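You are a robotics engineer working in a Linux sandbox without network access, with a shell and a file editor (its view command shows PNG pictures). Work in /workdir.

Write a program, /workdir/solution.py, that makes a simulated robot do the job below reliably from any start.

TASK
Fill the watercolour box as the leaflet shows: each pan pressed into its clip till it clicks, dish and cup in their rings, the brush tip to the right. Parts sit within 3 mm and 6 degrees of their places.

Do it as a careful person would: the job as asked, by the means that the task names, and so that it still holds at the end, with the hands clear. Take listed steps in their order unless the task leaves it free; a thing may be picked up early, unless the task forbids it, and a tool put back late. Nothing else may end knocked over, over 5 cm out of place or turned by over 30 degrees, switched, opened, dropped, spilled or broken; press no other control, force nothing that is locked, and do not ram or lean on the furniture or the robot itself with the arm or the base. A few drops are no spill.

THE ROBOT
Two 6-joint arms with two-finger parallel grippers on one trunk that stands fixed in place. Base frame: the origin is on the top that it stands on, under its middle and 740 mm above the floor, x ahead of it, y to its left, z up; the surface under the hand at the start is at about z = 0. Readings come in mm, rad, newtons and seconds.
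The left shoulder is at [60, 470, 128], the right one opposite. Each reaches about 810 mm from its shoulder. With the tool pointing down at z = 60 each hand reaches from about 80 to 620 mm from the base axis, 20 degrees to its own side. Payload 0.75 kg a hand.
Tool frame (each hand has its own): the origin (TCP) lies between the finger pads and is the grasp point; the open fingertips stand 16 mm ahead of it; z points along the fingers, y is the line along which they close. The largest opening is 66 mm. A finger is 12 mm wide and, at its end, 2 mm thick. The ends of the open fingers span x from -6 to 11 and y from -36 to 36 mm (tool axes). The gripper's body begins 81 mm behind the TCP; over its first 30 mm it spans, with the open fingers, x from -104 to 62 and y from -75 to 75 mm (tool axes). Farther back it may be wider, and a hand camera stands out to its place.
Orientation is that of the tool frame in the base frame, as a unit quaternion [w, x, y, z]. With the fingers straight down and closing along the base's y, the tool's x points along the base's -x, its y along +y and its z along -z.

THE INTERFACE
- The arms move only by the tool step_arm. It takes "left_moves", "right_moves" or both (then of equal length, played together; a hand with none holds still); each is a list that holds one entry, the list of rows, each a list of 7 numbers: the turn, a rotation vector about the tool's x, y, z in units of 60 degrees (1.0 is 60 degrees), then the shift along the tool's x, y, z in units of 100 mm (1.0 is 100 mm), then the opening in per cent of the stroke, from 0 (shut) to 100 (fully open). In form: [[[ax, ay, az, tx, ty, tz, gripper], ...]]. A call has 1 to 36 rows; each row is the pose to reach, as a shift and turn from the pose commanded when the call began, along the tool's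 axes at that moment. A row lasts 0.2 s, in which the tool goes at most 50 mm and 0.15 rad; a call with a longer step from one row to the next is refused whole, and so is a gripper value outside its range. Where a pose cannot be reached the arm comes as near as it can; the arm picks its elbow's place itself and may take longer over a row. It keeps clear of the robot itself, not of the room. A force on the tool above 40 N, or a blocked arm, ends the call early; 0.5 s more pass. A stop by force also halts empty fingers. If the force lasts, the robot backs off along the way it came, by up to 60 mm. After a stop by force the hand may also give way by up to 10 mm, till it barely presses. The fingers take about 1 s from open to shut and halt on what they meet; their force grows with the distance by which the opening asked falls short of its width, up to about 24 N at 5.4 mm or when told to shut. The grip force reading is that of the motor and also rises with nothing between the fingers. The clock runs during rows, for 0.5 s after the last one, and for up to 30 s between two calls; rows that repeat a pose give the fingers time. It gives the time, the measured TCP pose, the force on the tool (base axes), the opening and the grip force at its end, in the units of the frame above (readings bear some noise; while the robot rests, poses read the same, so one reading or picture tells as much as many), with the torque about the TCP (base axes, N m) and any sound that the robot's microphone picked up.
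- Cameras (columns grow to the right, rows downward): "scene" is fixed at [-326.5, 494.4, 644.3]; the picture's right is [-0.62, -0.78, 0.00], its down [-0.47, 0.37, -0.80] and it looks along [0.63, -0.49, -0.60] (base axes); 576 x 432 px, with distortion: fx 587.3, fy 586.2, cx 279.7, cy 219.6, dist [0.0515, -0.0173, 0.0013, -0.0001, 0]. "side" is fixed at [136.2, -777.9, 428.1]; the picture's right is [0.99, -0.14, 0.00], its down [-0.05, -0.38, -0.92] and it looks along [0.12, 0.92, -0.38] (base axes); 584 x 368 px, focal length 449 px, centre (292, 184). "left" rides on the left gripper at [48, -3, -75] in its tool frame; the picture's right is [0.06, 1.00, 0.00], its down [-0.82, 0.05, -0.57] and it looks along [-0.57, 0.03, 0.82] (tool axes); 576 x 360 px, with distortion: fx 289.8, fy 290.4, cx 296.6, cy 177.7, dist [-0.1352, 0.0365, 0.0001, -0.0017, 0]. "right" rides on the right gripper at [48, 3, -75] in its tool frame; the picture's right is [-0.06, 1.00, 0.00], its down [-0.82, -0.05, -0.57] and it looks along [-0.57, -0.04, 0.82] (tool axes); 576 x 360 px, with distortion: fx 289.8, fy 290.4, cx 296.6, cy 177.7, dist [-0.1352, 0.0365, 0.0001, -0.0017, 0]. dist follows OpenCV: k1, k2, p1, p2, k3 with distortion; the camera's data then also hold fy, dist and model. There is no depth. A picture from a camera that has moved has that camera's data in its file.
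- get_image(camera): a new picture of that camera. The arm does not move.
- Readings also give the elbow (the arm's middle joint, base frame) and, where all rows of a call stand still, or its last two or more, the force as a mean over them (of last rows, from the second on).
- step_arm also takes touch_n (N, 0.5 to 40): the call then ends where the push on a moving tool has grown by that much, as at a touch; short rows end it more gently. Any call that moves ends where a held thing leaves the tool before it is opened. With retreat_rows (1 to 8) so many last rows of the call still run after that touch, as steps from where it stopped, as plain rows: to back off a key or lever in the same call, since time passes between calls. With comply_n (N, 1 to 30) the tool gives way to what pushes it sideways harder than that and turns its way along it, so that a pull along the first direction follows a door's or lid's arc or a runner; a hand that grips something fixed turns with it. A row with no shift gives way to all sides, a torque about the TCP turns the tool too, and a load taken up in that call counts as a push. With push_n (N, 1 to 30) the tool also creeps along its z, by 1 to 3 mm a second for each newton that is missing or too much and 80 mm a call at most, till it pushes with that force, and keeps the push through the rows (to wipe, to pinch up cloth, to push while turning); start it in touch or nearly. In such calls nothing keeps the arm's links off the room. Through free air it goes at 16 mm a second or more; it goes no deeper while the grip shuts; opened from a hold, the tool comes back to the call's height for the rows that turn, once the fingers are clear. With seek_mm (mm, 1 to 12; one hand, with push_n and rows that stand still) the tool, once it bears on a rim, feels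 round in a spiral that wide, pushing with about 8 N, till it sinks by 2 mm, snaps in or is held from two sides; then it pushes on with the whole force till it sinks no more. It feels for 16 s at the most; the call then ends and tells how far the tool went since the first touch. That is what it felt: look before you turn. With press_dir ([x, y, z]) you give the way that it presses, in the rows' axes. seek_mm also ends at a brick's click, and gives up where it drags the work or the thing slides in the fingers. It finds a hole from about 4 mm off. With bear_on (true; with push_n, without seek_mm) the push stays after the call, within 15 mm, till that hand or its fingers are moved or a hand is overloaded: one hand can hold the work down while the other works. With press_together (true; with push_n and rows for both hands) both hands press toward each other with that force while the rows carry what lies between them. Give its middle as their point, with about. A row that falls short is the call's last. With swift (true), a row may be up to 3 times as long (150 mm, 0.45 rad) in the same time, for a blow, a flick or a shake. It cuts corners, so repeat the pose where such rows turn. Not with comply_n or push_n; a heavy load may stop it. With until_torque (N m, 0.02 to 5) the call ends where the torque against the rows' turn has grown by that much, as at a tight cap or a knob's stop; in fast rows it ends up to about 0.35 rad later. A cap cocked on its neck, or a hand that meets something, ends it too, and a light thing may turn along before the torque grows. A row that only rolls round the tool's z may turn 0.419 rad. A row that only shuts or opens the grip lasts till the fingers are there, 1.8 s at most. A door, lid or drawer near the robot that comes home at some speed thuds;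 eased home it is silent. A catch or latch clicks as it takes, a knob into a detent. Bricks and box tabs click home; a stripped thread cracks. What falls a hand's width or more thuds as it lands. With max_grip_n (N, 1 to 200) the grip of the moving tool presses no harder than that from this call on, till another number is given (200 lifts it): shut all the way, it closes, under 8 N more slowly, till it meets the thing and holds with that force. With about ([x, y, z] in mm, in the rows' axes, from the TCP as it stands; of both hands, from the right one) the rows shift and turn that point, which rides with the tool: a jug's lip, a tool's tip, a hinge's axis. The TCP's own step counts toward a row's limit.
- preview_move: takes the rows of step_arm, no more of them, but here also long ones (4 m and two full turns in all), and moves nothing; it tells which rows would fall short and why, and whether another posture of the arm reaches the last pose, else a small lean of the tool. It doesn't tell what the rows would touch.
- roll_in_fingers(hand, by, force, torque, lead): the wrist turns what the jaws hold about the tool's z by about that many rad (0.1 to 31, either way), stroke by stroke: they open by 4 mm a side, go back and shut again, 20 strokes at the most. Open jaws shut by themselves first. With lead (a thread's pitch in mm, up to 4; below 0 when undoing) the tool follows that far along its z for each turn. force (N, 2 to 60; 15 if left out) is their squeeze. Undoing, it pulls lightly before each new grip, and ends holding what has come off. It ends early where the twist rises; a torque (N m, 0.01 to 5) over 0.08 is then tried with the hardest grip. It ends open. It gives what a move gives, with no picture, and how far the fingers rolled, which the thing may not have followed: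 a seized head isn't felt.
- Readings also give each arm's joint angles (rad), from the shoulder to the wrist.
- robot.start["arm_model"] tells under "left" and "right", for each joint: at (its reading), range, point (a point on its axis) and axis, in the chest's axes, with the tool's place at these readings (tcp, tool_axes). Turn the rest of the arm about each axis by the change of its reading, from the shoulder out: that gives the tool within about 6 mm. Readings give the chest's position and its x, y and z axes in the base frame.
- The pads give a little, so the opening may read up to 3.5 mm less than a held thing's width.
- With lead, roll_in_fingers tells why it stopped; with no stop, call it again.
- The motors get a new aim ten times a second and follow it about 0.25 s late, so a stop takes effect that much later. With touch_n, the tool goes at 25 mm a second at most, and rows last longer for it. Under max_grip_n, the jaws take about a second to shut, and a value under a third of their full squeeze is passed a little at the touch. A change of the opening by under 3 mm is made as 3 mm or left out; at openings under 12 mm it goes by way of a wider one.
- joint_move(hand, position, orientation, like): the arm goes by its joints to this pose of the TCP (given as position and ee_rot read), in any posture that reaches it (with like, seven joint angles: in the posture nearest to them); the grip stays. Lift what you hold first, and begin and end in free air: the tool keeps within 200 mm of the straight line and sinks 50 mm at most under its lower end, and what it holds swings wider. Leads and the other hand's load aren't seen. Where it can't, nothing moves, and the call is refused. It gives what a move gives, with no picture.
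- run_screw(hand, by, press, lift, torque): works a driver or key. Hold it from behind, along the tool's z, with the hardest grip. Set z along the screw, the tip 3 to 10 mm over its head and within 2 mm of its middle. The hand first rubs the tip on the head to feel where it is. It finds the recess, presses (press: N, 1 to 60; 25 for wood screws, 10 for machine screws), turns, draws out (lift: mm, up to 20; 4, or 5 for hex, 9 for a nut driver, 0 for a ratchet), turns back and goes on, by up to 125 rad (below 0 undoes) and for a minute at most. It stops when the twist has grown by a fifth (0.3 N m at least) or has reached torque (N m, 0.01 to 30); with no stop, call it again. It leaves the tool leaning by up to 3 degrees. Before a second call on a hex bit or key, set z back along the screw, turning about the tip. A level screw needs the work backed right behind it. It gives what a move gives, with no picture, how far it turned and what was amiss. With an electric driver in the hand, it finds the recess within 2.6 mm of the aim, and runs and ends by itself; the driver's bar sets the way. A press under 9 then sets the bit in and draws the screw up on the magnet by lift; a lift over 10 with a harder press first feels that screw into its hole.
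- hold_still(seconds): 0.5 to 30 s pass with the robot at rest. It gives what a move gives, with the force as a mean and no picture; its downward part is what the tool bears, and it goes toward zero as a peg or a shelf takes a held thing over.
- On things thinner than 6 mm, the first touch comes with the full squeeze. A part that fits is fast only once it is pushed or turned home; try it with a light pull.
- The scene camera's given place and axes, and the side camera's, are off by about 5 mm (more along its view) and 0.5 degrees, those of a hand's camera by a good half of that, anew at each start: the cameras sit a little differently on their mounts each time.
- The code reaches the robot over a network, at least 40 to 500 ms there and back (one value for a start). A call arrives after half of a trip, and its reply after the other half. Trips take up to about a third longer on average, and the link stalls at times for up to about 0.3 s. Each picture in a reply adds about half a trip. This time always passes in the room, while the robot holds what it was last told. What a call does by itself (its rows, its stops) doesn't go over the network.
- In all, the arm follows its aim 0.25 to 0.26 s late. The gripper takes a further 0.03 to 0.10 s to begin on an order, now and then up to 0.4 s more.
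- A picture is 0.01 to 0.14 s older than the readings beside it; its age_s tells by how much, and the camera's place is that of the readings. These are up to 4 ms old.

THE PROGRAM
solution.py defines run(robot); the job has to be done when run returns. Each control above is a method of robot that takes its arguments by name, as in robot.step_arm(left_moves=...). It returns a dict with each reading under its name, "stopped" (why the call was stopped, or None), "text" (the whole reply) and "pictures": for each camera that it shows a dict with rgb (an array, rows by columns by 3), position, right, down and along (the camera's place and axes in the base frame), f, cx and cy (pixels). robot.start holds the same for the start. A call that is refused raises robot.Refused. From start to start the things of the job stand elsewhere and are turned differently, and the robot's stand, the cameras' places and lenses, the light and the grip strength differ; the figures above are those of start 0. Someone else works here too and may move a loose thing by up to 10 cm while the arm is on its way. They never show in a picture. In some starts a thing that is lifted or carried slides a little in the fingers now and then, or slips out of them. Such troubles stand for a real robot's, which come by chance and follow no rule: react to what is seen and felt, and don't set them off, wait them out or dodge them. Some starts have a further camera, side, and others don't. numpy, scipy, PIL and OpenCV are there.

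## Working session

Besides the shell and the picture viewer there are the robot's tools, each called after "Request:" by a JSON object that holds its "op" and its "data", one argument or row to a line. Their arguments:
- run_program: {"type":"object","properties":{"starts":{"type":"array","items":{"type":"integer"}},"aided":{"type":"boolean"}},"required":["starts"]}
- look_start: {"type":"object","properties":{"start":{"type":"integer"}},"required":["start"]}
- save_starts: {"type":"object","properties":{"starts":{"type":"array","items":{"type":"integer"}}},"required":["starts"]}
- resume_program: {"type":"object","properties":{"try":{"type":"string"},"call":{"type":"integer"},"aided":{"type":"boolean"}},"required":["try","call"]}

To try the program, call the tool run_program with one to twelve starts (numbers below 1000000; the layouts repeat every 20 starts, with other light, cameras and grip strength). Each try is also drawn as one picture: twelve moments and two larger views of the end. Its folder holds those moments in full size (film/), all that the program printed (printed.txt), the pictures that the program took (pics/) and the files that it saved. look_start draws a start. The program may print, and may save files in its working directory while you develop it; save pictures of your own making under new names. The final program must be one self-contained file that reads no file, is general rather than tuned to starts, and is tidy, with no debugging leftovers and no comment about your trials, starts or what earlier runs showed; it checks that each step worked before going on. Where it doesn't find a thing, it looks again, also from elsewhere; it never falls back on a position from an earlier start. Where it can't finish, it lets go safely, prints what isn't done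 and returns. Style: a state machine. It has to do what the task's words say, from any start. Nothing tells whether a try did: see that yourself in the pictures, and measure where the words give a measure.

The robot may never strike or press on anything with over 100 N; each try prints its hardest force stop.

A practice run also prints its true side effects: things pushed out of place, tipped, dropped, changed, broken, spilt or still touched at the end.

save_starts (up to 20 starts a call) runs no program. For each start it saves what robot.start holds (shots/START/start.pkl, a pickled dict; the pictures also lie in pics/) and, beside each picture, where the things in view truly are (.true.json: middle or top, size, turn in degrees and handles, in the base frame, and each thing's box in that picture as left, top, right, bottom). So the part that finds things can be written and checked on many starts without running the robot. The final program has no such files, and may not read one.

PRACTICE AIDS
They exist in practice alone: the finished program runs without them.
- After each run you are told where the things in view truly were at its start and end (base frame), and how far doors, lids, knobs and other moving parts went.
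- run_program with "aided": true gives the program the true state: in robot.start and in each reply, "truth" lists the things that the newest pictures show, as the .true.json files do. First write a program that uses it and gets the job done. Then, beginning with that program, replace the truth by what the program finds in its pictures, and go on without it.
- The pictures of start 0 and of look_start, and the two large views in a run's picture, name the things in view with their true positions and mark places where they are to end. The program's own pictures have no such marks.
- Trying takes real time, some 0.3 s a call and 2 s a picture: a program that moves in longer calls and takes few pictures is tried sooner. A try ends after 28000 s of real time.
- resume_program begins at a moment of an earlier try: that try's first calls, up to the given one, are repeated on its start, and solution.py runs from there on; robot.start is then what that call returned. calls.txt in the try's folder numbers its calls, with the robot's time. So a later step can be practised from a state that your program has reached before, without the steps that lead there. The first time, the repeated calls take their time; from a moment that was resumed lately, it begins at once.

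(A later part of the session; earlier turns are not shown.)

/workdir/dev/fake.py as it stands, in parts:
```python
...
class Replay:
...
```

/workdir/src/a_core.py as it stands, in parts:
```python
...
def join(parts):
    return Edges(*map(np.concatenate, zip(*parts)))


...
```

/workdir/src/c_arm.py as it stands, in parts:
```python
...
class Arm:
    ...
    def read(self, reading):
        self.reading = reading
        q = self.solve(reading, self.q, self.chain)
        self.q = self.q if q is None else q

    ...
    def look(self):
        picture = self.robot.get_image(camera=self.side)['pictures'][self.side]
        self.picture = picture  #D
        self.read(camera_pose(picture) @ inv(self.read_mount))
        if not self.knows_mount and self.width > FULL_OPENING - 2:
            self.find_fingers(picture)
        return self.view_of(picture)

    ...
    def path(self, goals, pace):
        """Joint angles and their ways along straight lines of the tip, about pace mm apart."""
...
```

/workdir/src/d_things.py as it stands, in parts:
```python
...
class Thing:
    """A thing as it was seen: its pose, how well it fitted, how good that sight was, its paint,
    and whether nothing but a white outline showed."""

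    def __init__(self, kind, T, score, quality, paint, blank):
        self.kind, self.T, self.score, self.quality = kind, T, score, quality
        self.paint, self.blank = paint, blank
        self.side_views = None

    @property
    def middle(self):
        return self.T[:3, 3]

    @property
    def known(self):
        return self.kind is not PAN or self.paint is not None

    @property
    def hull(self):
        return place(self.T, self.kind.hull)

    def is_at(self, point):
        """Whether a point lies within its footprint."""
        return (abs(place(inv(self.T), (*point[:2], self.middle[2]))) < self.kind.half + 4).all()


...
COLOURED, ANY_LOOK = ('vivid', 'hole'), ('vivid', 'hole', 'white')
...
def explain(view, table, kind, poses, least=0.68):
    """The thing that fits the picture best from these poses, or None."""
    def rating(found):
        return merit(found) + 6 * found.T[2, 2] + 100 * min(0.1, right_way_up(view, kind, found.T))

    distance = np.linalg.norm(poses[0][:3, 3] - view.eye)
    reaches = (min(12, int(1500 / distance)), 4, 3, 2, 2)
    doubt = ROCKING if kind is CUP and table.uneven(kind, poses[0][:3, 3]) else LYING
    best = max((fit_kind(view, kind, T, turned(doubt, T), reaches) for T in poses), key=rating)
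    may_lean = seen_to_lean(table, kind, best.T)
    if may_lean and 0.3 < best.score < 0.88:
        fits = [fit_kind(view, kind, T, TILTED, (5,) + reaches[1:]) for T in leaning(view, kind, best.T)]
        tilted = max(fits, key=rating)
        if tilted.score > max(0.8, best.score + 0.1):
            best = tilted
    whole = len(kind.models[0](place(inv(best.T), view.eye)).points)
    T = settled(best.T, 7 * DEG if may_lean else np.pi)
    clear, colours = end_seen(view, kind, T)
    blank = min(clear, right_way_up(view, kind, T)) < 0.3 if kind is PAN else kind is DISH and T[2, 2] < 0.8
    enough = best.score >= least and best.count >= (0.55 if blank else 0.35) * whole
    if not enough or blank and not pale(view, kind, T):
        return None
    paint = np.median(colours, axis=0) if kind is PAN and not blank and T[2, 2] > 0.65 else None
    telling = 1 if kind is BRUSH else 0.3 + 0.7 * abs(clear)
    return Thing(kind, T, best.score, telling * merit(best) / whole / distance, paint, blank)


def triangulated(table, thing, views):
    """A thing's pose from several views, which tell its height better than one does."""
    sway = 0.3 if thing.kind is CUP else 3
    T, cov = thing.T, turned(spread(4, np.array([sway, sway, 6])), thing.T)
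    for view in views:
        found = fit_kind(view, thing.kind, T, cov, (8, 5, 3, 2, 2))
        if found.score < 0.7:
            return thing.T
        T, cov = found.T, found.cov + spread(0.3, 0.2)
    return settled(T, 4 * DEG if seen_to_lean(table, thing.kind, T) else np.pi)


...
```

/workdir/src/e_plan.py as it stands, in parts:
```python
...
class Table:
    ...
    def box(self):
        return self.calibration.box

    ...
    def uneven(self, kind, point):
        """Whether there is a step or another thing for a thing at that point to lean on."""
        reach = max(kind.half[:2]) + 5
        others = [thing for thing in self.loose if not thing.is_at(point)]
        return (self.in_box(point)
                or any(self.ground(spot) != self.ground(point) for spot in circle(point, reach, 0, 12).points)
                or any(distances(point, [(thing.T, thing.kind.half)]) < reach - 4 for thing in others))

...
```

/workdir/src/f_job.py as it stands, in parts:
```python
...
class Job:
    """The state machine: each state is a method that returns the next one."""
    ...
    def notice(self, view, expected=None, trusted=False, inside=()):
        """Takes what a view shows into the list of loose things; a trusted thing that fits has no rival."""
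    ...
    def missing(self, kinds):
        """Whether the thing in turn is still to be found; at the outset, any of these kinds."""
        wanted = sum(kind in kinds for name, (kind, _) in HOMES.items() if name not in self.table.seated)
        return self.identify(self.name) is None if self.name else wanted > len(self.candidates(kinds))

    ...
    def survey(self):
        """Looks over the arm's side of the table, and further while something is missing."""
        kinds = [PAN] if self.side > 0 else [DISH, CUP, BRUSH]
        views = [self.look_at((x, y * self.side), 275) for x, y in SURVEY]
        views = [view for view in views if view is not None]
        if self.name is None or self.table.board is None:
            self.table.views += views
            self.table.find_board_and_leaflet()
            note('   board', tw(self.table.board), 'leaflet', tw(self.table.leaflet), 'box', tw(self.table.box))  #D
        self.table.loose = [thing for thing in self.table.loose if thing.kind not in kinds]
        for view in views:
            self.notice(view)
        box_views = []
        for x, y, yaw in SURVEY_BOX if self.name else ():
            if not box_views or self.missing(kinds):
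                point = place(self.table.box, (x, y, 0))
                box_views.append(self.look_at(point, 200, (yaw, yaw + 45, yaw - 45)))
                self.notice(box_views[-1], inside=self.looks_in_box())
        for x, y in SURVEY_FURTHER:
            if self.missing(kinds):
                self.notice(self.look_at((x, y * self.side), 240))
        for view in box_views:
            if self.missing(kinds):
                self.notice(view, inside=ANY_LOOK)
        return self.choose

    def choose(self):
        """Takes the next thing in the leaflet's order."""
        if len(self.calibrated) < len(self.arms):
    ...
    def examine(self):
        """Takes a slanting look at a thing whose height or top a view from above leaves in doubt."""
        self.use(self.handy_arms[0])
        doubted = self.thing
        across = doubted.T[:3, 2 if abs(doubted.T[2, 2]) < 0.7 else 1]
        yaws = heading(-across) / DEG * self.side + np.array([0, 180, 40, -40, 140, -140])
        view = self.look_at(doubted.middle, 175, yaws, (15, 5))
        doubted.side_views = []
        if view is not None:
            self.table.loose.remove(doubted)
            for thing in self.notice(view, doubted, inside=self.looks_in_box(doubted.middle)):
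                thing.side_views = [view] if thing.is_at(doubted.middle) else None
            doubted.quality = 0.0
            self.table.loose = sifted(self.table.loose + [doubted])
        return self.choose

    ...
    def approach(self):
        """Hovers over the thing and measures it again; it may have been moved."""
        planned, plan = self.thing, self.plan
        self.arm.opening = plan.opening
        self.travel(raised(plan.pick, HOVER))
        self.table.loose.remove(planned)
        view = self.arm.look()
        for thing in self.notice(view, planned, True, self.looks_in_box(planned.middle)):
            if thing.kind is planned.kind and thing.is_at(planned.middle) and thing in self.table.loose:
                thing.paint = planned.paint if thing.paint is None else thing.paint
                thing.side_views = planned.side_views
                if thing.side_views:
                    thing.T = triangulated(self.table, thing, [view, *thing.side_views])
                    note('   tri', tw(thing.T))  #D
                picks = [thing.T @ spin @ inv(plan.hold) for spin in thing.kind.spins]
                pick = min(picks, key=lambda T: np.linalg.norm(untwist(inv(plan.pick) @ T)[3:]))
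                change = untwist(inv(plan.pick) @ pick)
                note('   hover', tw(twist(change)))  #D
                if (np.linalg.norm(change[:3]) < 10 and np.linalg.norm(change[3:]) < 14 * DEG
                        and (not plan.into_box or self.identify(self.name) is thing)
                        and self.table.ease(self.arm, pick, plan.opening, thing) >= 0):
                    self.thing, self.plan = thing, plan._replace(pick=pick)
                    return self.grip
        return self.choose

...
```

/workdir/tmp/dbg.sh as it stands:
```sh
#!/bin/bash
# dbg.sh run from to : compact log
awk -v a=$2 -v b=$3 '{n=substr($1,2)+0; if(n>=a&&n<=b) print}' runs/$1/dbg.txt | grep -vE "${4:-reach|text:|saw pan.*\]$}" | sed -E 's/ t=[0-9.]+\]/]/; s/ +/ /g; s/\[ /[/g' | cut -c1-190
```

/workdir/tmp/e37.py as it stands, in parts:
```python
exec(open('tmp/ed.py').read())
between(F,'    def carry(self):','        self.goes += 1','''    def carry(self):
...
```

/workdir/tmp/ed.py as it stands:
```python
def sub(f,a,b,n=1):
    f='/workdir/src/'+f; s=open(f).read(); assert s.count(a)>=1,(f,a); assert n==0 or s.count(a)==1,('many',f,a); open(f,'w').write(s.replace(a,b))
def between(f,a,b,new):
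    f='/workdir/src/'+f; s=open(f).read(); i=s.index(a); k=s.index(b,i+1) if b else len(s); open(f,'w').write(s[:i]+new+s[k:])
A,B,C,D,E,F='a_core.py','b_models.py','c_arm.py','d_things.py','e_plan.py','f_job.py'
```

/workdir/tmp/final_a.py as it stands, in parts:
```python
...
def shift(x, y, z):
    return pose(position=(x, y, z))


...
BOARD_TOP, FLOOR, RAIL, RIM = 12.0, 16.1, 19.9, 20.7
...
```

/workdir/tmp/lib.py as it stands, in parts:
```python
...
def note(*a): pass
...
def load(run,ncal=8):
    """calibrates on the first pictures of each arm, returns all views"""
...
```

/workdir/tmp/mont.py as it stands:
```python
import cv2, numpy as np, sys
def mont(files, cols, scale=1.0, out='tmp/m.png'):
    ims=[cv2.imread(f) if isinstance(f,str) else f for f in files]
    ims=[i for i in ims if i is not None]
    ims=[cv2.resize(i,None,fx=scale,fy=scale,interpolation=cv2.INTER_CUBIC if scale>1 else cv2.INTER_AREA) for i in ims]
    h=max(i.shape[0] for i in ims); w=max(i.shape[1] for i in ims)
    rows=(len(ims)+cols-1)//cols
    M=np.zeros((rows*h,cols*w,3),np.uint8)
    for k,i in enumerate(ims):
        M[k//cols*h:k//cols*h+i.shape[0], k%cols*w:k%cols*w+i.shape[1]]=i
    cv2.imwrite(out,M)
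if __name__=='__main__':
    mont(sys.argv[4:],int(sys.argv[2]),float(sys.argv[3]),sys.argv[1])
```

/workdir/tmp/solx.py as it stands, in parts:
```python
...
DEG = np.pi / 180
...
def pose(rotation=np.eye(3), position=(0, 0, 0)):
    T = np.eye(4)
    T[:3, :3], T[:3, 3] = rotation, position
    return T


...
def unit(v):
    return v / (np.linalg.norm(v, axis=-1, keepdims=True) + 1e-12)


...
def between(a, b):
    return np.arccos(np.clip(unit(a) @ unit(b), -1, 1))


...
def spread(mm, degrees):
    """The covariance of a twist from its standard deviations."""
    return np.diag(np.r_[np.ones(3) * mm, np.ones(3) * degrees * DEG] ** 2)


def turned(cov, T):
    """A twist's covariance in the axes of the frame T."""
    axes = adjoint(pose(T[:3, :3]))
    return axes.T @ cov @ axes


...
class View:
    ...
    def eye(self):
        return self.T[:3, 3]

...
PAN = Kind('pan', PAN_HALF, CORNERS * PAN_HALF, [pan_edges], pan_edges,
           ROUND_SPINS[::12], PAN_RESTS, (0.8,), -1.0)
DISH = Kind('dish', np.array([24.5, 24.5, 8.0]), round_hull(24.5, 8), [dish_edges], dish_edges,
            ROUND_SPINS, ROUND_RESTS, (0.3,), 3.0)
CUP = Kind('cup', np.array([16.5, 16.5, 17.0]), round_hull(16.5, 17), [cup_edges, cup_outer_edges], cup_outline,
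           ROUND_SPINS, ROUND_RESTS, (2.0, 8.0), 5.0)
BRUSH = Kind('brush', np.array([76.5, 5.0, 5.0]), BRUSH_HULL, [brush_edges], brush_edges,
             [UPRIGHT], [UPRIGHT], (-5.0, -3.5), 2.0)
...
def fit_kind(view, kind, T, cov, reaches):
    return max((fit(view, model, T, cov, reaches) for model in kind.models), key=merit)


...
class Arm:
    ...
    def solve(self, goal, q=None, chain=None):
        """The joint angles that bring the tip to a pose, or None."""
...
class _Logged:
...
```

```bash
cd /workdir && for r in 024_start107 021_start34; do echo $r; a=$(grep -m1 '== carry blue' runs/$r/dbg.txt | sed -E 's/^\[([0-9]+).*/\1/'); b=$(grep -m1 '== choose blue' <(awk -v a=$a '{n=substr($1,2)+0; if(n>a) print}' runs/$r/dbg.txt) | sed -E 's/^\[([0-9]+).*/\1/'); tmp/dbg.sh $r $a $b "text:|saw|search|home" | cut -c1-120 | head -48; done
```

```text
024_start107
[190] == carry blue
[192] held [-0.12 -0.04 0.31 0.01 1.1 0.11] 0.98 135
[192] box [0.74 0.01 0.49 0.04 2. 0.16] 0.9 150
[192] == insert blue
[193] reach [-0.71 -0.99 0.22]
[194] held [-0.01 -0.01 0.03 0.09 0.39 0.07] 0.97 114
[194] box [0.41 0.26 -0.12 -0.08 0.11 -0.04] 0.85 149
[194] off [1.4 1.03 9.04]
[195] reach [-1.28 1.5 -1.97]
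[196] reach [-0.7 0.76 -0.8 ]
[197] reach [0.23 0.06 -0.8 ]
[199] down [2. -2.11 3.81] [0.07 0.62 11.98]
[200] reach [-1.09 0.32 0.21]
[201] held [-0.06 -0.01 0.13 0.18 1.07 0.11] 0.99 136
[201] box [0.12 -0.27 0.12 -0.01 -0.03 -0.01] 0.89 159
[201] off [2.04 -0.46 8.58]
[202] reach [-0.63 0.52 1.62]
[204] down [0.6 -2.73 3.65] [-0.99 1.15 9.75]
[205] reach [-1.12 0.28 -1.82]
[206] held [-0.01 -0. 0.03 0.08 0.45 0. ] 0.98 115
[206] box [-0.13 -0.13 0.17 0.02 -0.01 0.02] 0.89 160
[206] off [2.28 -0.12 10.83]
[207] reach [-0.11 1.51 -2.19]
[208] reach [-0.42 0.33 0.01]
[210] down [0.57 -0.3 3.58] [0.77 -0.88 11.29]
[211] == find_box blue
[214] == carry blue
[217] held [-0.16 -0.06 0.35 0.29 1.25 0.15] 0.96 133
[217] box [0.93 0.72 0.45 -0.04 1.03 -0.07] 0.91 169
[217] == insert blue
[218] reach [0.45 -0.08 1.53]
[219] held [-0.1 0.01 0.19 0.2 1.05 0.09] 1.0 137
[219] box [0.09 0.2 -0.1 -0.05 -0.08 -0.01] 0.91 157
[219] off [0.47 0.06 7.43]
[221] down [-1.31 -0.21 0.41] [-0.06 -0.03 10.66]
[221] == press blue
[222] press 14 [282.34 93.77 24.6 ] [0.48 -1.91 18.33]
[222] == release blue
[224] == check blue
[225] reach [0.5 -0.1 0.33]
[227] box [0.13 -0.08 0.1 0.15 -0.83 -0.04] 0.86 192
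[227] == choose blue
[227] == plan_grip teal
[227] plan left [245.9 396.71 5.77 0. 0. 39.37] pick [-0.22 0.26 -0.94] hold [-0.86 0. 2.36 -116.41 116.41 -20.53] 45.0 
[227] == approach teal
021_start34
[160] == carry blue
[162] held [0.55 0.09 -0.52 -0.18 0.9 -0.09] 0.94 131
[162] box [0.87 0.55 0.67 0.05 2.25 0.13] 0.83 165
[162] == insert blue
[163] reach [-0.08 1.17 -0.36]
[164] held [0.61 0.05 -0.67 -0.23 0.63 -0.15] 0.98 136
[164] box [0.08 -0.08 -0.47 -0.06 -0.04 -0.05] 0.88 167
[164] off [1.07 -0.6 9.84]
[165] reach [0.61 0.24 0.33]
[167] down [-2.88 0.12 0.13] [-0.22 0.08 8.02]
[168] reach [-1.03 0.14 -1.57]
[169] held [0.64 0.08 -0.71 -0.22 0.85 -0.15] 0.97 135
[169] box [0.63 0.62 0.1 -0.01 -0.03 -0.22] 0.89 170
[169] off [1.76 -0.41 10.42]
[170] reach [-1.07 -0.13 0.51]
[171] reach [0.48 -1.46 2.1 ]
[172] reach [-0.64 0.02 -1.44]
[174] down [1.11 -1.64 3.33] [-0.41 0.22 10.55]
[175] reach [-0.83 -0.19 0.71]
[176] held [0.6 0.09 -0.63 -0.32 0.97 -0.26] 0.98 136
[176] box [-0.1 0.21 -0.02 0.03 -0.01 -0. ] 0.81 154
[176] off [1.96 0.87 8.38]
[177] reach [-1.31 0.3 -1.07]
[178] reach [-0.13 -0.15 0.27]
[180] down [0.79 -1.36 3.49] [-0.55 0.84 9.25]
[181] == find_box blue
[184] == carry blue
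[187] held [0.6 0.08 -0.59 -0.2 1.34 -0.11] 0.88 123
[187] box [0.14 0.79 -0.04 0.09 0.01 0.14] 0.9 182
[187] == insert blue
[188] reach [0.63 -1.38 0.76]
[189] reach [-0.54 -0.69 1.33]
[190] held [0.62 0.06 -0.66 -0.18 1.11 -0.16] 0.99 137
[190] box [0.09 0.22 0.13 -0.05 0.02 -0.02] 0.81 153
[190] off [1.48 1.26 7.9 ]
[191] reach [0.89 0.25 0.1 ]
[193] down [-1.2 -0.59 0.69] [-0.23 0.08 11.58]
[193] == press blue
[194] press 14 [231.41 43.1 23.52] [0.48 -0.29 19.92]
[194] == release blue
[196] == check blue
[197] reach [0.02 0.64 0.02]
[199] box [-0.14 -0.09 -0.12 0.02 0.07 0.12] 0.86 198
[199] == choose blue
[199] == plan_grip teal
[199] plan left [105.39 251.13 5.57 0. 0. 108.85] pick [-0.32 -0.11 -0.94] hold [-0.86 0. 2.36 -116.41 116.41 -20.53] 45
[199] == approach teal
```

```bash
cd /workdir && cat tmp/lib.py | head -60; grep -l "'replay'" tmp/*.py; for r in runs/021_* runs/024_*; do echo "$(basename $r) $(grep ' board ' $r/dbg.txt | tail -1 | sed -E 's/.*board \[ *([-0-9.]+) +([-0-9.]+) +[-0-9.]+ +[-0-9.]+ +[-0-9.]+ +([-0-9.]+) *\] leaflet.*box \[ *([-0-9.]+) +([-0-9.]+).*/\1 \2 \3 box \4 \5/')"; done
```

```text
import sys,pickle,time,json; sys.path[:0]=['dev','tmp','src']
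exec(compile(''.join(open(f'src/{f}.py').read() for f in("a_core","b_models","d_things","c_arm","e_plan","f_job")),'all','exec'))
from mont import mont
np.set_printoptions(suppress=True,linewidth=200,precision=2)
def note(*a): pass
def tw(T): return (untwist(T)*[1,1,1,57.3,57.3,57.3]).round(2)
class Rb: pass
def load(run,ncal=8):
    """calibrates on the first pictures of each arm, returns all views"""
    st,log=pickle.load(open(f'runs/{run}/log.pkl','rb')); r=Rb(); r.start=st
    arms={s:Arm(r,s) for s in('left','right')}; C=Calibration(list(arms.values())); seen={'left':0,'right':0}; first=True; V=[]; truth=[]
    for ps in(0,1):
      for i,(n,kw,rep) in enumerate(log):
        if isinstance(rep,tuple) or n=='preview_move': continue
        for t in rep.get('truth') or []:
            if not any(t['centre']==o['centre'] for o in truth): truth.append(t)
        if n!='get_image':
            for a in arms.values(): a.take(rep)
        elif kw['camera'] in arms:
            a=arms[kw['camera']]; r.get_image=lambda camera:rep
            if ps==0:
                if seen[a.side]>=ncal: continue
                v=a.look(); seen[a.side]+=1; f=C.search(a,v) if first else C.track(a,v); first=False
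                if C.sure(f): C.update(a,f)
            else:
                v=a.look(); v.i=i+1; v.side=a.side; v.tip=a.tip; v.raw=a.picture['rgb']; v.width=a.width; V.append(v)
    return C,arms,V,truth
def draw(v,items,crop=None,s=1):
    x0,y0,x1,y1=crop or (0,0,576,360); im=cv2.resize(np.ascontiguousarray(v.raw[y0:y1,x0:x1,::-1]),None,fx=s,fy=s,interpolation=cv2.INTER_CUBIC)
    for model,T in items:
        for u in v.project(place(T,model(place(inv(T),v.eye)).points)):
            x,y=np.rint((u-[x0,y0]+.5)*s-.5).astype(int)
            if 0<=x<im.shape[1]-1 and 0<=y<im.shape[0]-1: im[y:y+1+(s>2),x:x+1+(s>2)]=(255,0,255)
    return im
def cached(run):
    d=pickle.load(open(f'tmp/cache_{run}.pkl','rb')); r=Rb(); r.start=d['start']
    arms={s:Arm(r,s) for s in('left','right')}; C=Calibration(list(arms.values())); C.box=d['box']; V={}
    for s,a in arms.items(): a.errors=d['errors'][s]; a.mount=d['mount'][s]
    for x in d['V']:
        v=View(dict(rgb=x['raw'],f=x['focal'][0],fy=x['focal'][1],cx=x['centre'][0],cy=x['centre'][1],dist=x['dist']),x['T'])
        v.mask=np.unpackbits(x['mask']).reshape(v.mask.shape); v.i,v.side,v.tip,v.raw,v.width=x['i'],x['side'],x['tip'],x['raw'],x['width']; v.truth=d['truths'].get(v.i); V[v.i]=v
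    return C,arms,V,d['truth']
RUNS='012_start0 013_start14 013_start4 013_start6 014_start13 014_start15 014_start17 014_start18 014_start4 014_start5 014_start6 014_start8'.split()
tmp/rp.py
tmp/sol15.py
tmp/sol16.py
tmp/solx.py
021_start20 317.97 4.7 -0.25 box 292.97 6.7
021_start22 323.89 -43.07 0.75 box 296.85 -41.08
021_start23 327.8 -89.24 -0.75 box 303.73 -93.24
021_start24 218.14 10.43 0. box 193.14 12.43
021_start26 322.91 -95.62 -0.75 box 299.94 -93.58
021_start29 323.62 -42.16 1.25 box 296.55 -38.16
021_start31 325.2 -43.08 0.75 box 299.17 -41.06
021_start32 278.01 9.33 1. box 250.97 11.33
021_start34 271.53 -43.01 0.75 box 244.49 -41.01
021_start36 325.67 -43.87 0.75 box 298.64 -41.87
021_start39 318.96 -40.62 0. box 294.96 -40.62
021_start55 321.06 -43.16 0.25 box 295.06 -43.16
024_start101 318.27 -41.3 0.25 box 293.27 -41.3
024_start107 321.34 8.6 1.25 box 294.31 10.6
024_start108 325.34 -35.46 0.5 box 300.38 -37.47
```

```bash
cd /workdir && cat tmp/rp.py; python3 - <<'EOF'
import pickle
st,log=pickle.load(open('runs/024_start101/log.pkl','rb'))
for n,kw,r in log[300:312]:
    if n=='get_image': print([ {k:(v if k!='box' else 0) for k,v in t.items()} for t in r['truth']][:2]); break
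EOF
```

```text
# replay a run offline up to a call; leaves job in J
import sys,pickle,time; sys.path[:0]=['.','dev','tmp']
import importlib, numpy as np
def replay(run,upto,mod='solution'):
    S=importlib.import_module(mod); from fake import Replay
    R=Replay(run); R.log=R.log[:upto]; S._STATE['replay']=True; S.CAP=10**6
    J=S.Job(S._Logged(R))
    try: J.run()
    except Replay.End as e: print('stopped:',e)
    return S,J
[{'name': 'porcelain mixing dish', 'centre': [334.0, -113.0, 24.0], 'size': [49.0, 49.0, 16.0], 'yaw': -89.0, 'tilt': 0, 'foot_top_z': [16.0, 32.0]}, {'name': 'copper water cup', 'centre': [356.0, -386.0, 29.0], 'size': [33.0, 33.0, 34.0], 'yaw': 4.0, 'tilt': 0, 'foot_top_z': [12.0, 46.0]}]
```

```bash
cd /workdir && cat dev/fake.py && cat src/a_core.py src/b_models.py src/d_things.py src/c_arm.py src/e_plan.py src/f_job.py dev/hook.py > tmp/solx.py && cat > tmp/c1.py <<'EOF'
# collects the cases of triangulation from replays
import sys,pickle,copy,types; sys.path[:0]=['.','dev','tmp']
import numpy as np, solx as S
from fake import Replay
run=sys.argv[1]; cases=[]
R=Replay(run); S._STATE['replay']=True; S.CAP=10**6
J=S.Job(S._Logged(R)); tri=S.triangulated
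def hook(table,thing,views):
    t=copy.copy(table); t.calibration=types.SimpleNamespace(box=table.box.copy()); t.views=[]; t.loose=[copy.copy(x) for x in table.loose]; t.seated={k:copy.copy(x) for k,x in table.seated.items()}
    for x in t.loose+list(t.seated.values()): x.kind=x.kind.name; x.side_views=None
    T=tri(table,thing,views)
    cases.append(dict(run=run,call=len(S._LOG),table=t,kind=thing.kind.name,T=thing.T.copy(),planned=J.thing.T.copy(),views=views,out=T,truth=S._STATE.get('truth')))
    return T
S.triangulated=hook
try: J.run()
except BaseException as e: print(run,'stopped:',str(e)[:80],len(S._LOG),len(R.log))
pickle.dump(cases,open(f'tmp/tri_{run}.pkl','wb')); print(run,len(cases))
EOF
export OMP_NUM_THREADS=1 OPENBLAS_NUM_THREADS=1
time (ls -d runs/024_* runs/021_* | xargs -n1 basename | timeout 560 xargs -P2 -n1 python3 tmp/c1.py 2>&1 | grep -v "box is filled" | cut -c1-150)
```

```text
import pickle,numpy as np
class Replay:
    class Refused(Exception): pass
    class End(BaseException): pass
    def __init__(s,run):
        s.start,s.log=pickle.load(open(f'runs/{run}/log.pkl','rb')); s.i=0
    def __getattr__(s,name):
        def call(**kw):
            if s.i>=len(s.log): raise s.End('end of log')
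            n,k,r=s.log[s.i]; s.i+=1
            if n!=name: raise s.End(f'diverged at {s.i}: {name} vs {n}')
            if isinstance(r,tuple): raise s.Refused(r[1])
            return r
        return call
021_start22 stopped: diverged at 328: get_image vs step_arm 327 344
021_start22 5
cup: the right arm was stopped: stopped in row 6 (right hand): the held thing left the tool; the commanded pose is now the measured one
021_start20 stopped: diverged at 347: get_image vs step_arm 346 364
021_start20 4
021_start23 stopped: diverged at 361: get_image vs step_arm 360 377
021_start23 3
021_start24 stopped: diverged at 353: get_image vs step_arm 352 370
021_start24 5
021_start26 stopped: diverged at 340: get_image vs step_arm 339 356
021_start26 3
dish: the right arm was stopped: stopped in row 5 (right hand): the held thing left the tool; the commanded pose is now the measured one
021_start29 stopped: diverged at 404: get_image vs step_arm 403 444
021_start29 4
021_start31 stopped: diverged at 331: get_image vs step_arm 330 347
021_start31 2
021_start32 stopped: diverged at 334: get_image vs step_arm 333 350
021_start32 2
021_start34 stopped: diverged at 359: get_image vs step_arm 358 375
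021_start34 3
021_start36 stopped: diverged at 369: get_image vs step_arm 368 390
021_start36 5
real	9m20.030s
user	15m58.698s
sys	0m22.304s
```

```bash
cd /workdir && export OMP_NUM_THREADS=1 OPENBLAS_NUM_THREADS=1; pkill -f tmp/c1.py; ls tmp/tri_*; time (echo 024_start101 024_start108 024_start107 021_start39 021_start55 | xargs -n1 | timeout 570 xargs -P2 -n1 python3 tmp/c1.py 2>&1 | grep -v "box is filled" | cut -c1-150)
```

```text
tmp/tri_021_start20.pkl
tmp/tri_021_start22.pkl
tmp/tri_021_start23.pkl
tmp/tri_021_start24.pkl
tmp/tri_021_start26.pkl
tmp/tri_021_start29.pkl
tmp/tri_021_start31.pkl
tmp/tri_021_start32.pkl
tmp/tri_021_start34.pkl
tmp/tri_021_start36.pkl
024_start101 5
brown: the fingers closed wrongly on it
024_start108 3
024_start107 3
021_start39 stopped: diverged at 368: get_image vs step_arm 367 387
021_start39 2
021_start55 stopped: diverged at 373: get_image vs step_arm 372 389
021_start55 5
real	5m21.889s
user	9m6.658s
sys	0m12.813s
```

```bash
cd /workdir && cat > tmp/c2.py <<'EOF'
import sys,pickle,glob; sys.path[:0]=['.','dev','tmp']
import numpy as np, solx as S
from solx import *
K={k.name:k for k in(PAN,DISH,CUP,BRUSH)}
def crossing(sights):
    across=[np.eye(3)-0.995*np.outer(*[unit(p-e)]*2) for e,p in sights]
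    return np.linalg.solve(sum(across),sum(A@p for A,(_,p) in zip(across,sights)))
def tri(table,kind,T,views):
    sway=0.3 if kind is CUP else 3
    cov=turned(spread(4,np.array([sway,sway,6])),T); sc=[]
    for view in views:
        f=fit_kind(view,kind,T,cov,(8,5,3,2,2)); sc.append(round(float(f.score),2))
        T,cov=f.T,f.cov+spread(0.3,0.2)
    return T,sc
for f in sorted(glob.glob('tmp/tri_*.pkl')):
    for c in pickle.load(open(f,'rb')):
        t=c['table']; kind=K[c['kind']]
        for x in t.loose+list(t.seated.values()): x.kind=K[x.kind]
        tr=min(c['truth'],key=lambda o:np.linalg.norm(np.array(o['centre'])-c['out'][:3,3])); g=np.array(tr['centre'])
        v=c['views']; X0=crossing([(v[0].eye,c['T'][:3,3]),(v[1].eye,c['planned'][:3,3])])
        T1,s1=tri(t,kind,c['T'],v); T2,s2=tri(t,kind,pose(c['T'][:3,:3],X0),v)
        ang=between(v[0].eye-g,v[1].eye-g)/DEG
        e=lambda p:f'{p[2]-g[2]:5.1f}'
        if kind is not BRUSH or abs(T1[2,3]-T2[2,3])>0.7:
            print(c['run'][9:],c['kind'],'tilt',tr['tilt'],f'ang {ang:.0f} dz: side',e(c['planned'][:3,3]),'hover',e(c['T'][:3,3]),'cross',e(X0),'| old',e(T1[:3,3]),s1,'new',e(T2[:3,3]),s2)
EOF
OMP_NUM_THREADS=1 python3 tmp/c2.py
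```

```text
20 pan tilt 0 ang 31 dz: side  -0.4 hover  -0.0 cross  -0.4 | old  -0.2 [1.0, 1.0] new  -0.2 [1.0, 1.0]
20 pan tilt 0 ang 22 dz: side  -0.8 hover  -0.6 cross  -0.5 | old  -0.6 [1.0, 1.0] new  -0.6 [1.0, 1.0]
20 pan tilt 0 ang 38 dz: side  -0.4 hover  -0.4 cross   0.6 | old   0.0 [1.0, 1.0] new   0.1 [1.0, 1.0]
22 pan tilt 0 ang 42 dz: side  -0.1 hover  -0.4 cross   0.8 | old   0.3 [1.0, 1.0] new   0.3 [1.0, 1.0]
22 pan tilt 0 ang 29 dz: side  -0.8 hover  -1.0 cross  -1.4 | old  -1.1 [1.0, 1.0] new  -1.1 [1.0, 1.0]
22 dish tilt 0 ang 33 dz: side   0.3 hover   1.0 cross   0.9 | old   0.9 [1.0, 0.9] new   0.9 [1.0, 0.9]
22 cup tilt 0 ang 35 dz: side  -0.5 hover  -0.5 cross   1.0 | old   0.1 [0.88, 0.93] new  -1.8 [0.87, 0.8]
23 pan tilt 0 ang 30 dz: side   0.2 hover   0.9 cross  -0.8 | old   0.2 [1.0, 1.0] new   0.2 [1.0, 1.0]
23 pan tilt 0 ang 21 dz: side   0.3 hover   0.6 cross  -0.3 | old   0.3 [1.0, 1.0] new   0.3 [1.0, 1.0]
24 pan tilt 180 ang 45 dz: side   0.2 hover   0.2 cross   0.7 | old   0.9 [1.0, 0.44] new   0.9 [1.0, 0.44]
24 pan tilt 90 ang 19 dz: side  -0.3 hover  -1.1 cross  -1.4 | old  -1.1 [0.95, 1.0] new  -1.1 [0.95, 1.0]
24 pan tilt 0 ang 30 dz: side  -0.8 hover  -0.6 cross  -1.4 | old  -0.9 [1.0, 1.0] new  -0.9 [1.0, 1.0]
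24 pan tilt 0 ang 28 dz: side   0.7 hover   0.5 cross   2.1 | old   1.2 [1.0, 1.0] new   1.2 [1.0, 1.0]
26 pan tilt 0 ang 31 dz: side  -1.0 hover  -0.7 cross  -1.6 | old  -1.2 [1.0, 1.0] new  -1.2 [1.0, 1.0]
26 pan tilt 90 ang 19 dz: side  -0.7 hover  -1.0 cross  -0.3 | old  -1.2 [0.96, 0.91] new  -1.1 [0.96, 0.92]
29 pan tilt 0 ang 41 dz: side  -0.6 hover  -0.9 cross  -0.3 | old  -0.5 [1.0, 0.95] new  -0.5 [1.0, 0.95]
29 pan tilt 0 ang 28 dz: side  -0.5 hover  -0.5 cross  -0.2 | old  -0.4 [1.0, 0.99] new  -0.4 [1.0, 0.99]
29 cup tilt 0 ang 55 dz: side  -1.7 hover  -0.9 cross   1.8 | old   0.9 [0.91, 0.87] new   0.9 [0.89, 0.84]
31 pan tilt 0 ang 41 dz: side  -0.2 hover  -0.1 cross   0.8 | old   0.4 [1.0, 1.0] new   0.4 [1.0, 1.0]
32 cup tilt 0 ang 17 dz: side  -0.4 hover  -1.0 cross   0.2 | old   0.0 [0.93, 0.91] new   0.1 [0.92, 0.89]
34 dish tilt 0 ang 32 dz: side   0.8 hover   1.9 cross   1.3 | old   1.6 [0.91, 0.95] new   1.6 [0.91, 0.94]
34 cup tilt 90 ang 29 dz: side  -0.0 hover  -0.0 cross   0.9 | old   0.8 [0.75, 0.77] new   0.9 [0.78, 0.76]
36 pan tilt 0 ang 39 dz: side  -0.7 hover  -0.1 cross  -0.1 | old  -0.2 [1.0, 1.0] new  -0.2 [1.0, 1.0]
36 pan tilt 0 ang 53 dz: side  -0.9 hover  -0.6 cross  -0.5 | old  -0.4 [0.99, 0.99] new  -0.4 [0.99, 0.99]
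36 pan tilt 0 ang 32 dz: side  -0.4 hover  -0.3 cross  -1.1 | old  -0.7 [1.0, 1.0] new  -0.7 [1.0, 1.0]
36 cup tilt 0 ang 25 dz: side  -0.2 hover  -0.4 cross   2.1 | old   1.6 [0.71, 0.98] new   1.6 [0.66, 0.97]
39 dish tilt 0 ang 31 dz: side   0.2 hover   1.1 cross  -0.2 | old   0.6 [0.98, 0.99] new   0.6 [0.99, 0.99]
55 pan tilt 90 ang 46 dz: side  -4.5 hover   4.8 cross   2.4 | old   4.3 [0.4, 0.3] new   4.3 [0.45, 0.27]
55 pan tilt 90 ang 47 dz: side   4.8 hover  -0.3 cross   3.1 | old   0.6 [0.94, 0.55] new   0.7 [0.95, 0.55]
55 pan tilt 90 ang 44 dz: side  -0.3 hover   0.3 cross   1.4 | old   0.9 [0.98, 0.49] new   0.9 [0.98, 0.49]
55 dish tilt 0 ang 33 dz: side  -0.1 hover   0.4 cross  -0.2 | old   0.1 [1.0, 0.97] new   0.1 [1.0, 0.97]
101 pan tilt 0 ang 39 dz: side  -0.1 hover  -0.1 cross   0.7 | old   0.3 [1.0, 1.0] new   0.3 [1.0, 1.0]
101 cup tilt 1 ang 47 dz: side -11.2 hover  -9.2 cross   2.2 | old  -0.1 [0.67, 0.74] new  -0.1 [0.69, 0.72]
101 cup tilt 0 ang 43 dz: side  -9.2 hover  -4.2 cross  -0.1 | old  -0.3 [0.76, 0.92] new  -0.2 [0.8, 0.89]
101 cup tilt 0 ang 46 dz: side  -0.3 hover  -0.7 cross   0.4 | old  -0.3 [0.74, 0.73] new  -0.3 [0.72, 0.72]
107 pan tilt 0 ang 45 dz: side  -0.5 hover   0.4 cross   0.0 | old  -0.0 [0.99, 1.0] new  -0.0 [0.99, 1.0]
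107 pan tilt 0 ang 30 dz: side   0.9 hover   1.2 cross   0.9 | old   1.2 [1.0, 1.0] new   1.2 [1.0, 1.0]
108 pan tilt 26 ang 47 dz: side  -0.7 hover  -0.9 cross   1.5 | old   0.4 [0.97, 0.99] new   0.4 [0.97, 0.99]
108 pan tilt 0 ang 40 dz: side  -1.4 hover  -1.2 cross   0.5 | old  -0.1 [0.83, 0.97] new  -0.1 [0.83, 0.97]
```

```bash
cd /workdir && python3 - <<'EOF'
exec(open('tmp/ed.py').read())
sub(D,'''    """A thing as it was seen: its pose, how well it fitted, how good that sight was, its paint,
    and whether nothing but a white outline showed."""

    def __init__(self, kind, T, score, quality, paint, blank):
        self.kind, self.T, self.score, self.quality = kind, T, score, quality
''','''    """A thing as it was seen from an eye: its pose, how well it fitted, how good that sight was,
    its paint, and whether nothing but a white outline showed."""

    def __init__(self, kind, eye, T, score, quality, paint, blank):
        self.kind, self.eye, self.T, self.score, self.quality = kind, eye, T, score, quality
''')
sub(D,"return Thing(kind, T, best.score,","return Thing(kind, view.eye, T, best.score,")
sub(D,'''def triangulated(table, thing, views):
''','''def on_its_level(table, thing, earlier):
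    """A thing's pose, moved to where two sights of it cross if that shows it on the other side of a step."""
    sights = np.array([unit(each.eye - each.middle) for each in (thing, earlier)])
    if thing.kind is not earlier.kind or between(*sights) < 20 * DEG:
        return thing.T
    back = np.linalg.solve(sights @ sights.T, sights @ (earlier.middle - thing.middle)) * [1, -1]
    move, other = back[:, None] * sights
    meet = np.linalg.norm(thing.middle + move - earlier.middle - other) < 4
    step = BOARD_TOP / 2 < abs(move[2]) < BOARD_TOP + 5 and thing.hull[:, 2].min() + move[2] > -4
    note('   cross', thing.kind.name, round(between(*sights) / DEG), move, meet, step)  #D
    return shift(*move) @ thing.T if meet and step and table.uneven(thing.kind, thing.middle) else thing.T


def triangulated(table, thing, views):
''')
sub(F,'''                thing.side_views = [view] if thing.is_at(doubted.middle) else None
''','''                if thing.is_at(doubted.middle):
                    thing.T, thing.side_views = on_its_level(self.table, thing, doubted), [view]
''')
sub(F,'''                if thing.side_views:
''','''                if thing.side_views:
                    thing.T = on_its_level(self.table, thing, planned)
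''')
sub(F,'''                self.notice(view, inside=ANY_LOOK)
        return self.choose
''','''                self.notice(view, inside=ANY_LOOK)
        if self.missing(kinds):
            self.passed_over = []
        return self.choose
''')
sub(F,'''        """Looks over the arm's side of the table, and further while something is missing."""
''','''        """Looks over the arm's side of the table, and further while something is missing;
        if it is nowhere else, what was passed over gets another look."""
''')
EOF
a=$(grep -m1 'choose brown' runs/024_start108/dbg.txt | sed -E 's/^\[([0-9]+).*/\1/'); tmp/dbg.sh 024_start108 $a $((a+32)) "text:|saw pan.*\]x|== choose" | cut -c1-150 | head -40
```

```text
[264] saw pan [166.7 152.05 10.34 35.62 6.42 -154.8 ] 0.99 [103.79 51.64 23.04]
[264] saw pan [265.08 184.99 17.12 0. 0. 165.15] 1.0 [34.46 30.12 29.77]
[264] == plan_grip brown
[264] plan left [166.7 152.05 10.34 35.62 6.42 -154.8 ] pick [0.51 -0.17 -0.84] hold [-0.86 0. 2.36 -116.41 116.41 -20.53] 38.0 [-12. 4. 22.1 0. 0. 0.
[264] == approach brown
[267] saw pan [167.95 153.96 10.14 35.19 9.14 -154.75] 0.97 [91.38 42.51 15.87]
[267] saw pan [266. 185.79 17.47 0. -0. 165.1 ] 0.95 [40.99 35.35 34.01]
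[267] tri [166.54 152.75 11.36 35.14 7.01 -155.18]
[267] hover [-0.35 -0.55 -1.06 -0.41 -0.4 0.28]
[267] == grip brown
[268] reach [1.27 -0.56 0.89]
[269] reach [0.33 -0.62 0.4 ]
[270] grip 0.0 [-4.5 -0.4 3.67]
[270] TROUBLE the fingers closed wrongly on it
[270] == recover brown
[273] == look_around brown
[277] saw pan [265.19 184.92 17.32 -0. 0. 165.67] 0.95 [36.81 31.97 31.31]
[277] saw pan [168.88 157. 5.11 0. 0. -0.18] 0.9 [120. 60.71 25.49]
[277] == examine brown
[279] saw pan [168.07 156.99 4.63 -0. 0. -0.33] 0.97 [116.87 60.29 27.84]
[279] saw pan [264.98 185.04 17.08 0. 0. 165.24] 1.0 [31.32 27.55 27.59]
[279] == plan_grip brown
[279] plan left [168.07 156.99 4.63 -0. 0. -0.33] pick [-0.09 0. -1. ] hold [0. 0. 1. 179.84 -0. -7.85] 34.0 [217.88 236.59 18.5 -0. 0. 15. ] False
[279] == approach brown
[281] saw pan [167.92 158.71 4.83 -0. 0. -0.27] 0.83 [116.7 59.12 24.46]
[281] tri [168.18 157.89 5.88 -0. 0. -0.18]
[281] hover [-0. -0.89 -1.26 -0.01 -0. -0.15]
[281] == grip brown
[282] reach [-0.65 -0.26 1.46]
[283] reach [0.54 0.26 0.51]
[284] grip 18.0 [0.58 -0.35 2.85]
[285] == set_down brown
[290] == look_around brown
[293] saw pan [265.97 184.94 17.13 -0. -0. 165.01] 1.0 [33.67 29.38 29.04]
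[293] saw pan [221.89 234.51 16.9 -0. 0. 15.87] 0.92 [128.14 66.95 28.07]
[293] == plan_grip brown
[293] plan left [221.89 234.51 16.9 -0. 0. 15.87] pick [-0.09 0.33 -0.94] hold [-0.86 0. 2.36 -116.41 116.41 -20.53] 45.0 [-12. 4. 22.1 0. 0. 0. ] Tru
[293] == approach brown
[295] saw pan [221.1 234.65 16.5 -0. 0. 15.65] 1.0 [131.76 68.6 28.38]
[295] saw pan [265.5 185.25 16.79 -0. 0. 165.19] 0.99 [34.57 30.46 30.66]
```

```bash
cd /workdir && cat src/a_core.py src/b_models.py src/d_things.py src/c_arm.py src/e_plan.py src/f_job.py dev/hook.py > tmp/soly.py && cat > tmp/c3.py <<'EOF'
import sys; sys.path[:0]=['.','dev','tmp']
import numpy as np, soly as S
from fake import Replay
run=sys.argv[1]; out=[]
R=Replay(run); S._STATE['replay']=True; S.CAP=10**6
J=S.Job(S._Logged(R)); f=S.on_its_level
def hook(table,thing,earlier):
    n=len(S._DBG); T=f(table,thing,earlier)
    tr=min(S._STATE['truth'],key=lambda o:np.linalg.norm(np.array(o['centre'])-thing.middle)); z=tr['centre'][2]
    out.append(f"{run} {len(S._LOG)} {thing.kind.name} tilt {tr['tilt']} earlier {earlier.middle[2]-z:.1f} now {thing.middle[2]-z:.1f} after {T[2,3]-z:.1f} {'FIRED' if T is not thing.T else ''} {S._DBG[-1].split('cross')[1] if len(S._DBG)>n else 'narrow'}")
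    return T
S.on_its_level=hook
try: J.run()
except BaseException as e: out.append(f'{run} stopped: {str(e)[:60]} of {len(R.log)}')
open(f'tmp/cross_{run}.txt','w').write('\n'.join(out)+'\n')
EOF
export OMP_NUM_THREADS=1 OPENBLAS_NUM_THREADS=1; rm -f tmp/cross_*; ls -d runs/024_* runs/021_* | xargs -n1 basename | xargs -P2 -n1 python3 tmp/c3.py >/dev/null 2>&1; cat tmp/cross_* | wc -l
```

```text
Still running in the background as job /tmp/bash_jobs.1000/e311250eb46f (pid 12038).
```

```bash
cd /workdir && cat tmp/cross_* | wc -l; grep -h "FIRED\|stopped" tmp/cross_* | cut -c1-150; echo ---; cat tmp/cross_* | grep -v "FIRED\|stopped" | awk '{if ($9>3||$9<-3||$7>3||$7<-3) print}' | cut -c1-150
```

```text
109
021_start20 stopped: diverged at 347: get_image vs step_arm of 364
021_start22 stopped: diverged at 328: get_image vs step_arm of 344
021_start23 stopped: diverged at 361: get_image vs step_arm of 377
021_start24 stopped: diverged at 353: get_image vs step_arm of 370
021_start26 stopped: diverged at 340: get_image vs step_arm of 356
021_start29 289 dish tilt 0 earlier -0.1 now 0.2 after 14.7 FIRED  dish 40 [ -3.1  -11.17  14.58] True True
021_start29 stopped: diverged at 404: get_image vs step_arm of 444
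021_start31 stopped: diverged at 331: get_image vs step_arm of 347
021_start32 stopped: diverged at 334: get_image vs step_arm of 350
021_start34 283 dish tilt 0 earlier 0.3 now 0.8 after 10.7 FIRED  dish 40 [-0.22 -7.86  9.99] True True
021_start34 stopped: diverged at 287: get_image vs step_arm of 375
021_start36 stopped: diverged at 369: get_image vs step_arm of 390
021_start39 stopped: diverged at 368: get_image vs step_arm of 387
021_start55 315 dish tilt 0 earlier -0.1 now -0.1 after 8.0 FIRED  dish 29 [-0.29 -5.85  8.07] True True
021_start55 stopped: diverged at 373: get_image vs step_arm of 389
024_start101 309 cup tilt 0 earlier -12.1 now -11.2 after 1.2 FIRED  cup 45 [-9.4   0.3  12.47] True True
024_start101 stopped: diverged at 311: step_arm vs get_image of 387
---
021_start34 285 dish tilt 0 earlier 10.7 now 2.8 after 2.8   dish 33 [ 0.02  0.11 -1.14] True False
021_start55 148 pan tilt 90 earlier -4.2 now -4.5 after -4.5   pan 43 [ 1.3  -7.02 10.54] True True
021_start55 150 pan tilt 90 earlier -4.5 now 4.8 after 4.8   pan 48 [ 0.   -0.55 -2.22] True False
021_start55 152 pan tilt 90 earlier 4.8 now -0.3 after -0.3  narrow
021_start55 317 dish tilt 0 earlier 8.0 now 1.4 after 1.4   dish 33 [ 0.07  0.07 -1.46] True False
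024_start107 113 pan tilt 0 earlier -6.5 now -0.5 after -0.5   pan 50 [-0.75 -1.17  2.04] True False
```

```bash
cd /workdir && for x in "021_start29 289" "021_start34 283" "021_start55 315"; do set -- $x; echo $1; grep "saw dish" runs/$1/dbg.txt | awk -v b=$2 '{n=substr($1,2)+0; if(n<=b) print}' | sed -E 's/ t=[0-9.]+\]/]/; s/ +/ /g' | cut -c1-90; python3 - $1 <<'EOF'
import pickle,sys
st,log=pickle.load(open(f'runs/{sys.argv[1]}/log.pkl','rb')); last=None
for i,(n,kw,r) in enumerate(log[:320]):
    for t in (r.get('truth') or []) if isinstance(r,dict) else []:
        if 'dish' in t['name'] and t['centre']!=last: last=t['centre']; print('  truth',i+1,last)
EOF
done
```

```text
021_start29
[28] saw dish [ 448.92 -250.73 33.52 -136.56 0.86 116.31] 0.81 None
[28] saw dish [ 449.19 -250.33 19.7 0. 0. 174.99] 0.88 None
[28] saw dish [ 447.87 -250.35 19.91 0. 0. 161.21] 0.87 None
[289] saw dish [ 443.24 -238.92 20.16 -0. 0. 161.07] 0.9 None
  truth 1 [440.0, -243.0, 20.0]
  truth 290 [404.0, -330.0, 20.0]
  truth 307 [403.0, -331.0, 34.0]
  truth 308 [396.0, -312.0, 20.0]
021_start34
[28] saw dish [ 396.43 -249.99 19.55 0. -0. 168.54] 0.94 None
[28] saw dish [ 394.75 -248.99 19.56 0. 0. 172.5 ] 0.94 None
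[28] saw dish [ 393.77 -248.09 19.67 0. 0. 177.03] 0.83 None
[28] saw dish [ 393.27 -247.17 20.25 0. -0. 176.42] 0.93 None
[283] saw dish [ 388.44 -239.59 20.75 -0. -0. -179.78] 0.97 None
  truth 1 [388.0, -241.0, 20.0]
  truth 289 [389.0, -241.0, 20.0]
  truth 290 [389.0, -241.0, 35.0]
  truth 291 [286.0, -113.0, 55.0]
  truth 293 [288.0, -111.0, 33.0]
  truth 295 [288.0, -111.0, 24.0]
021_start55
[28] saw dish [ 444.45 -190.55 19.66 0. 0. 23.43] 0.89 None
[28] saw dish [ 444.09 -190.73 19.94 0. -0. 177.41] 0.89 None
[315] saw dish [ 441. -186.82 19.92 0. 0. 177.36] 0.97 None
  truth 1 [441.0, -184.0, 20.0]
  truth 320 [439.0, -185.0, 20.0]
```

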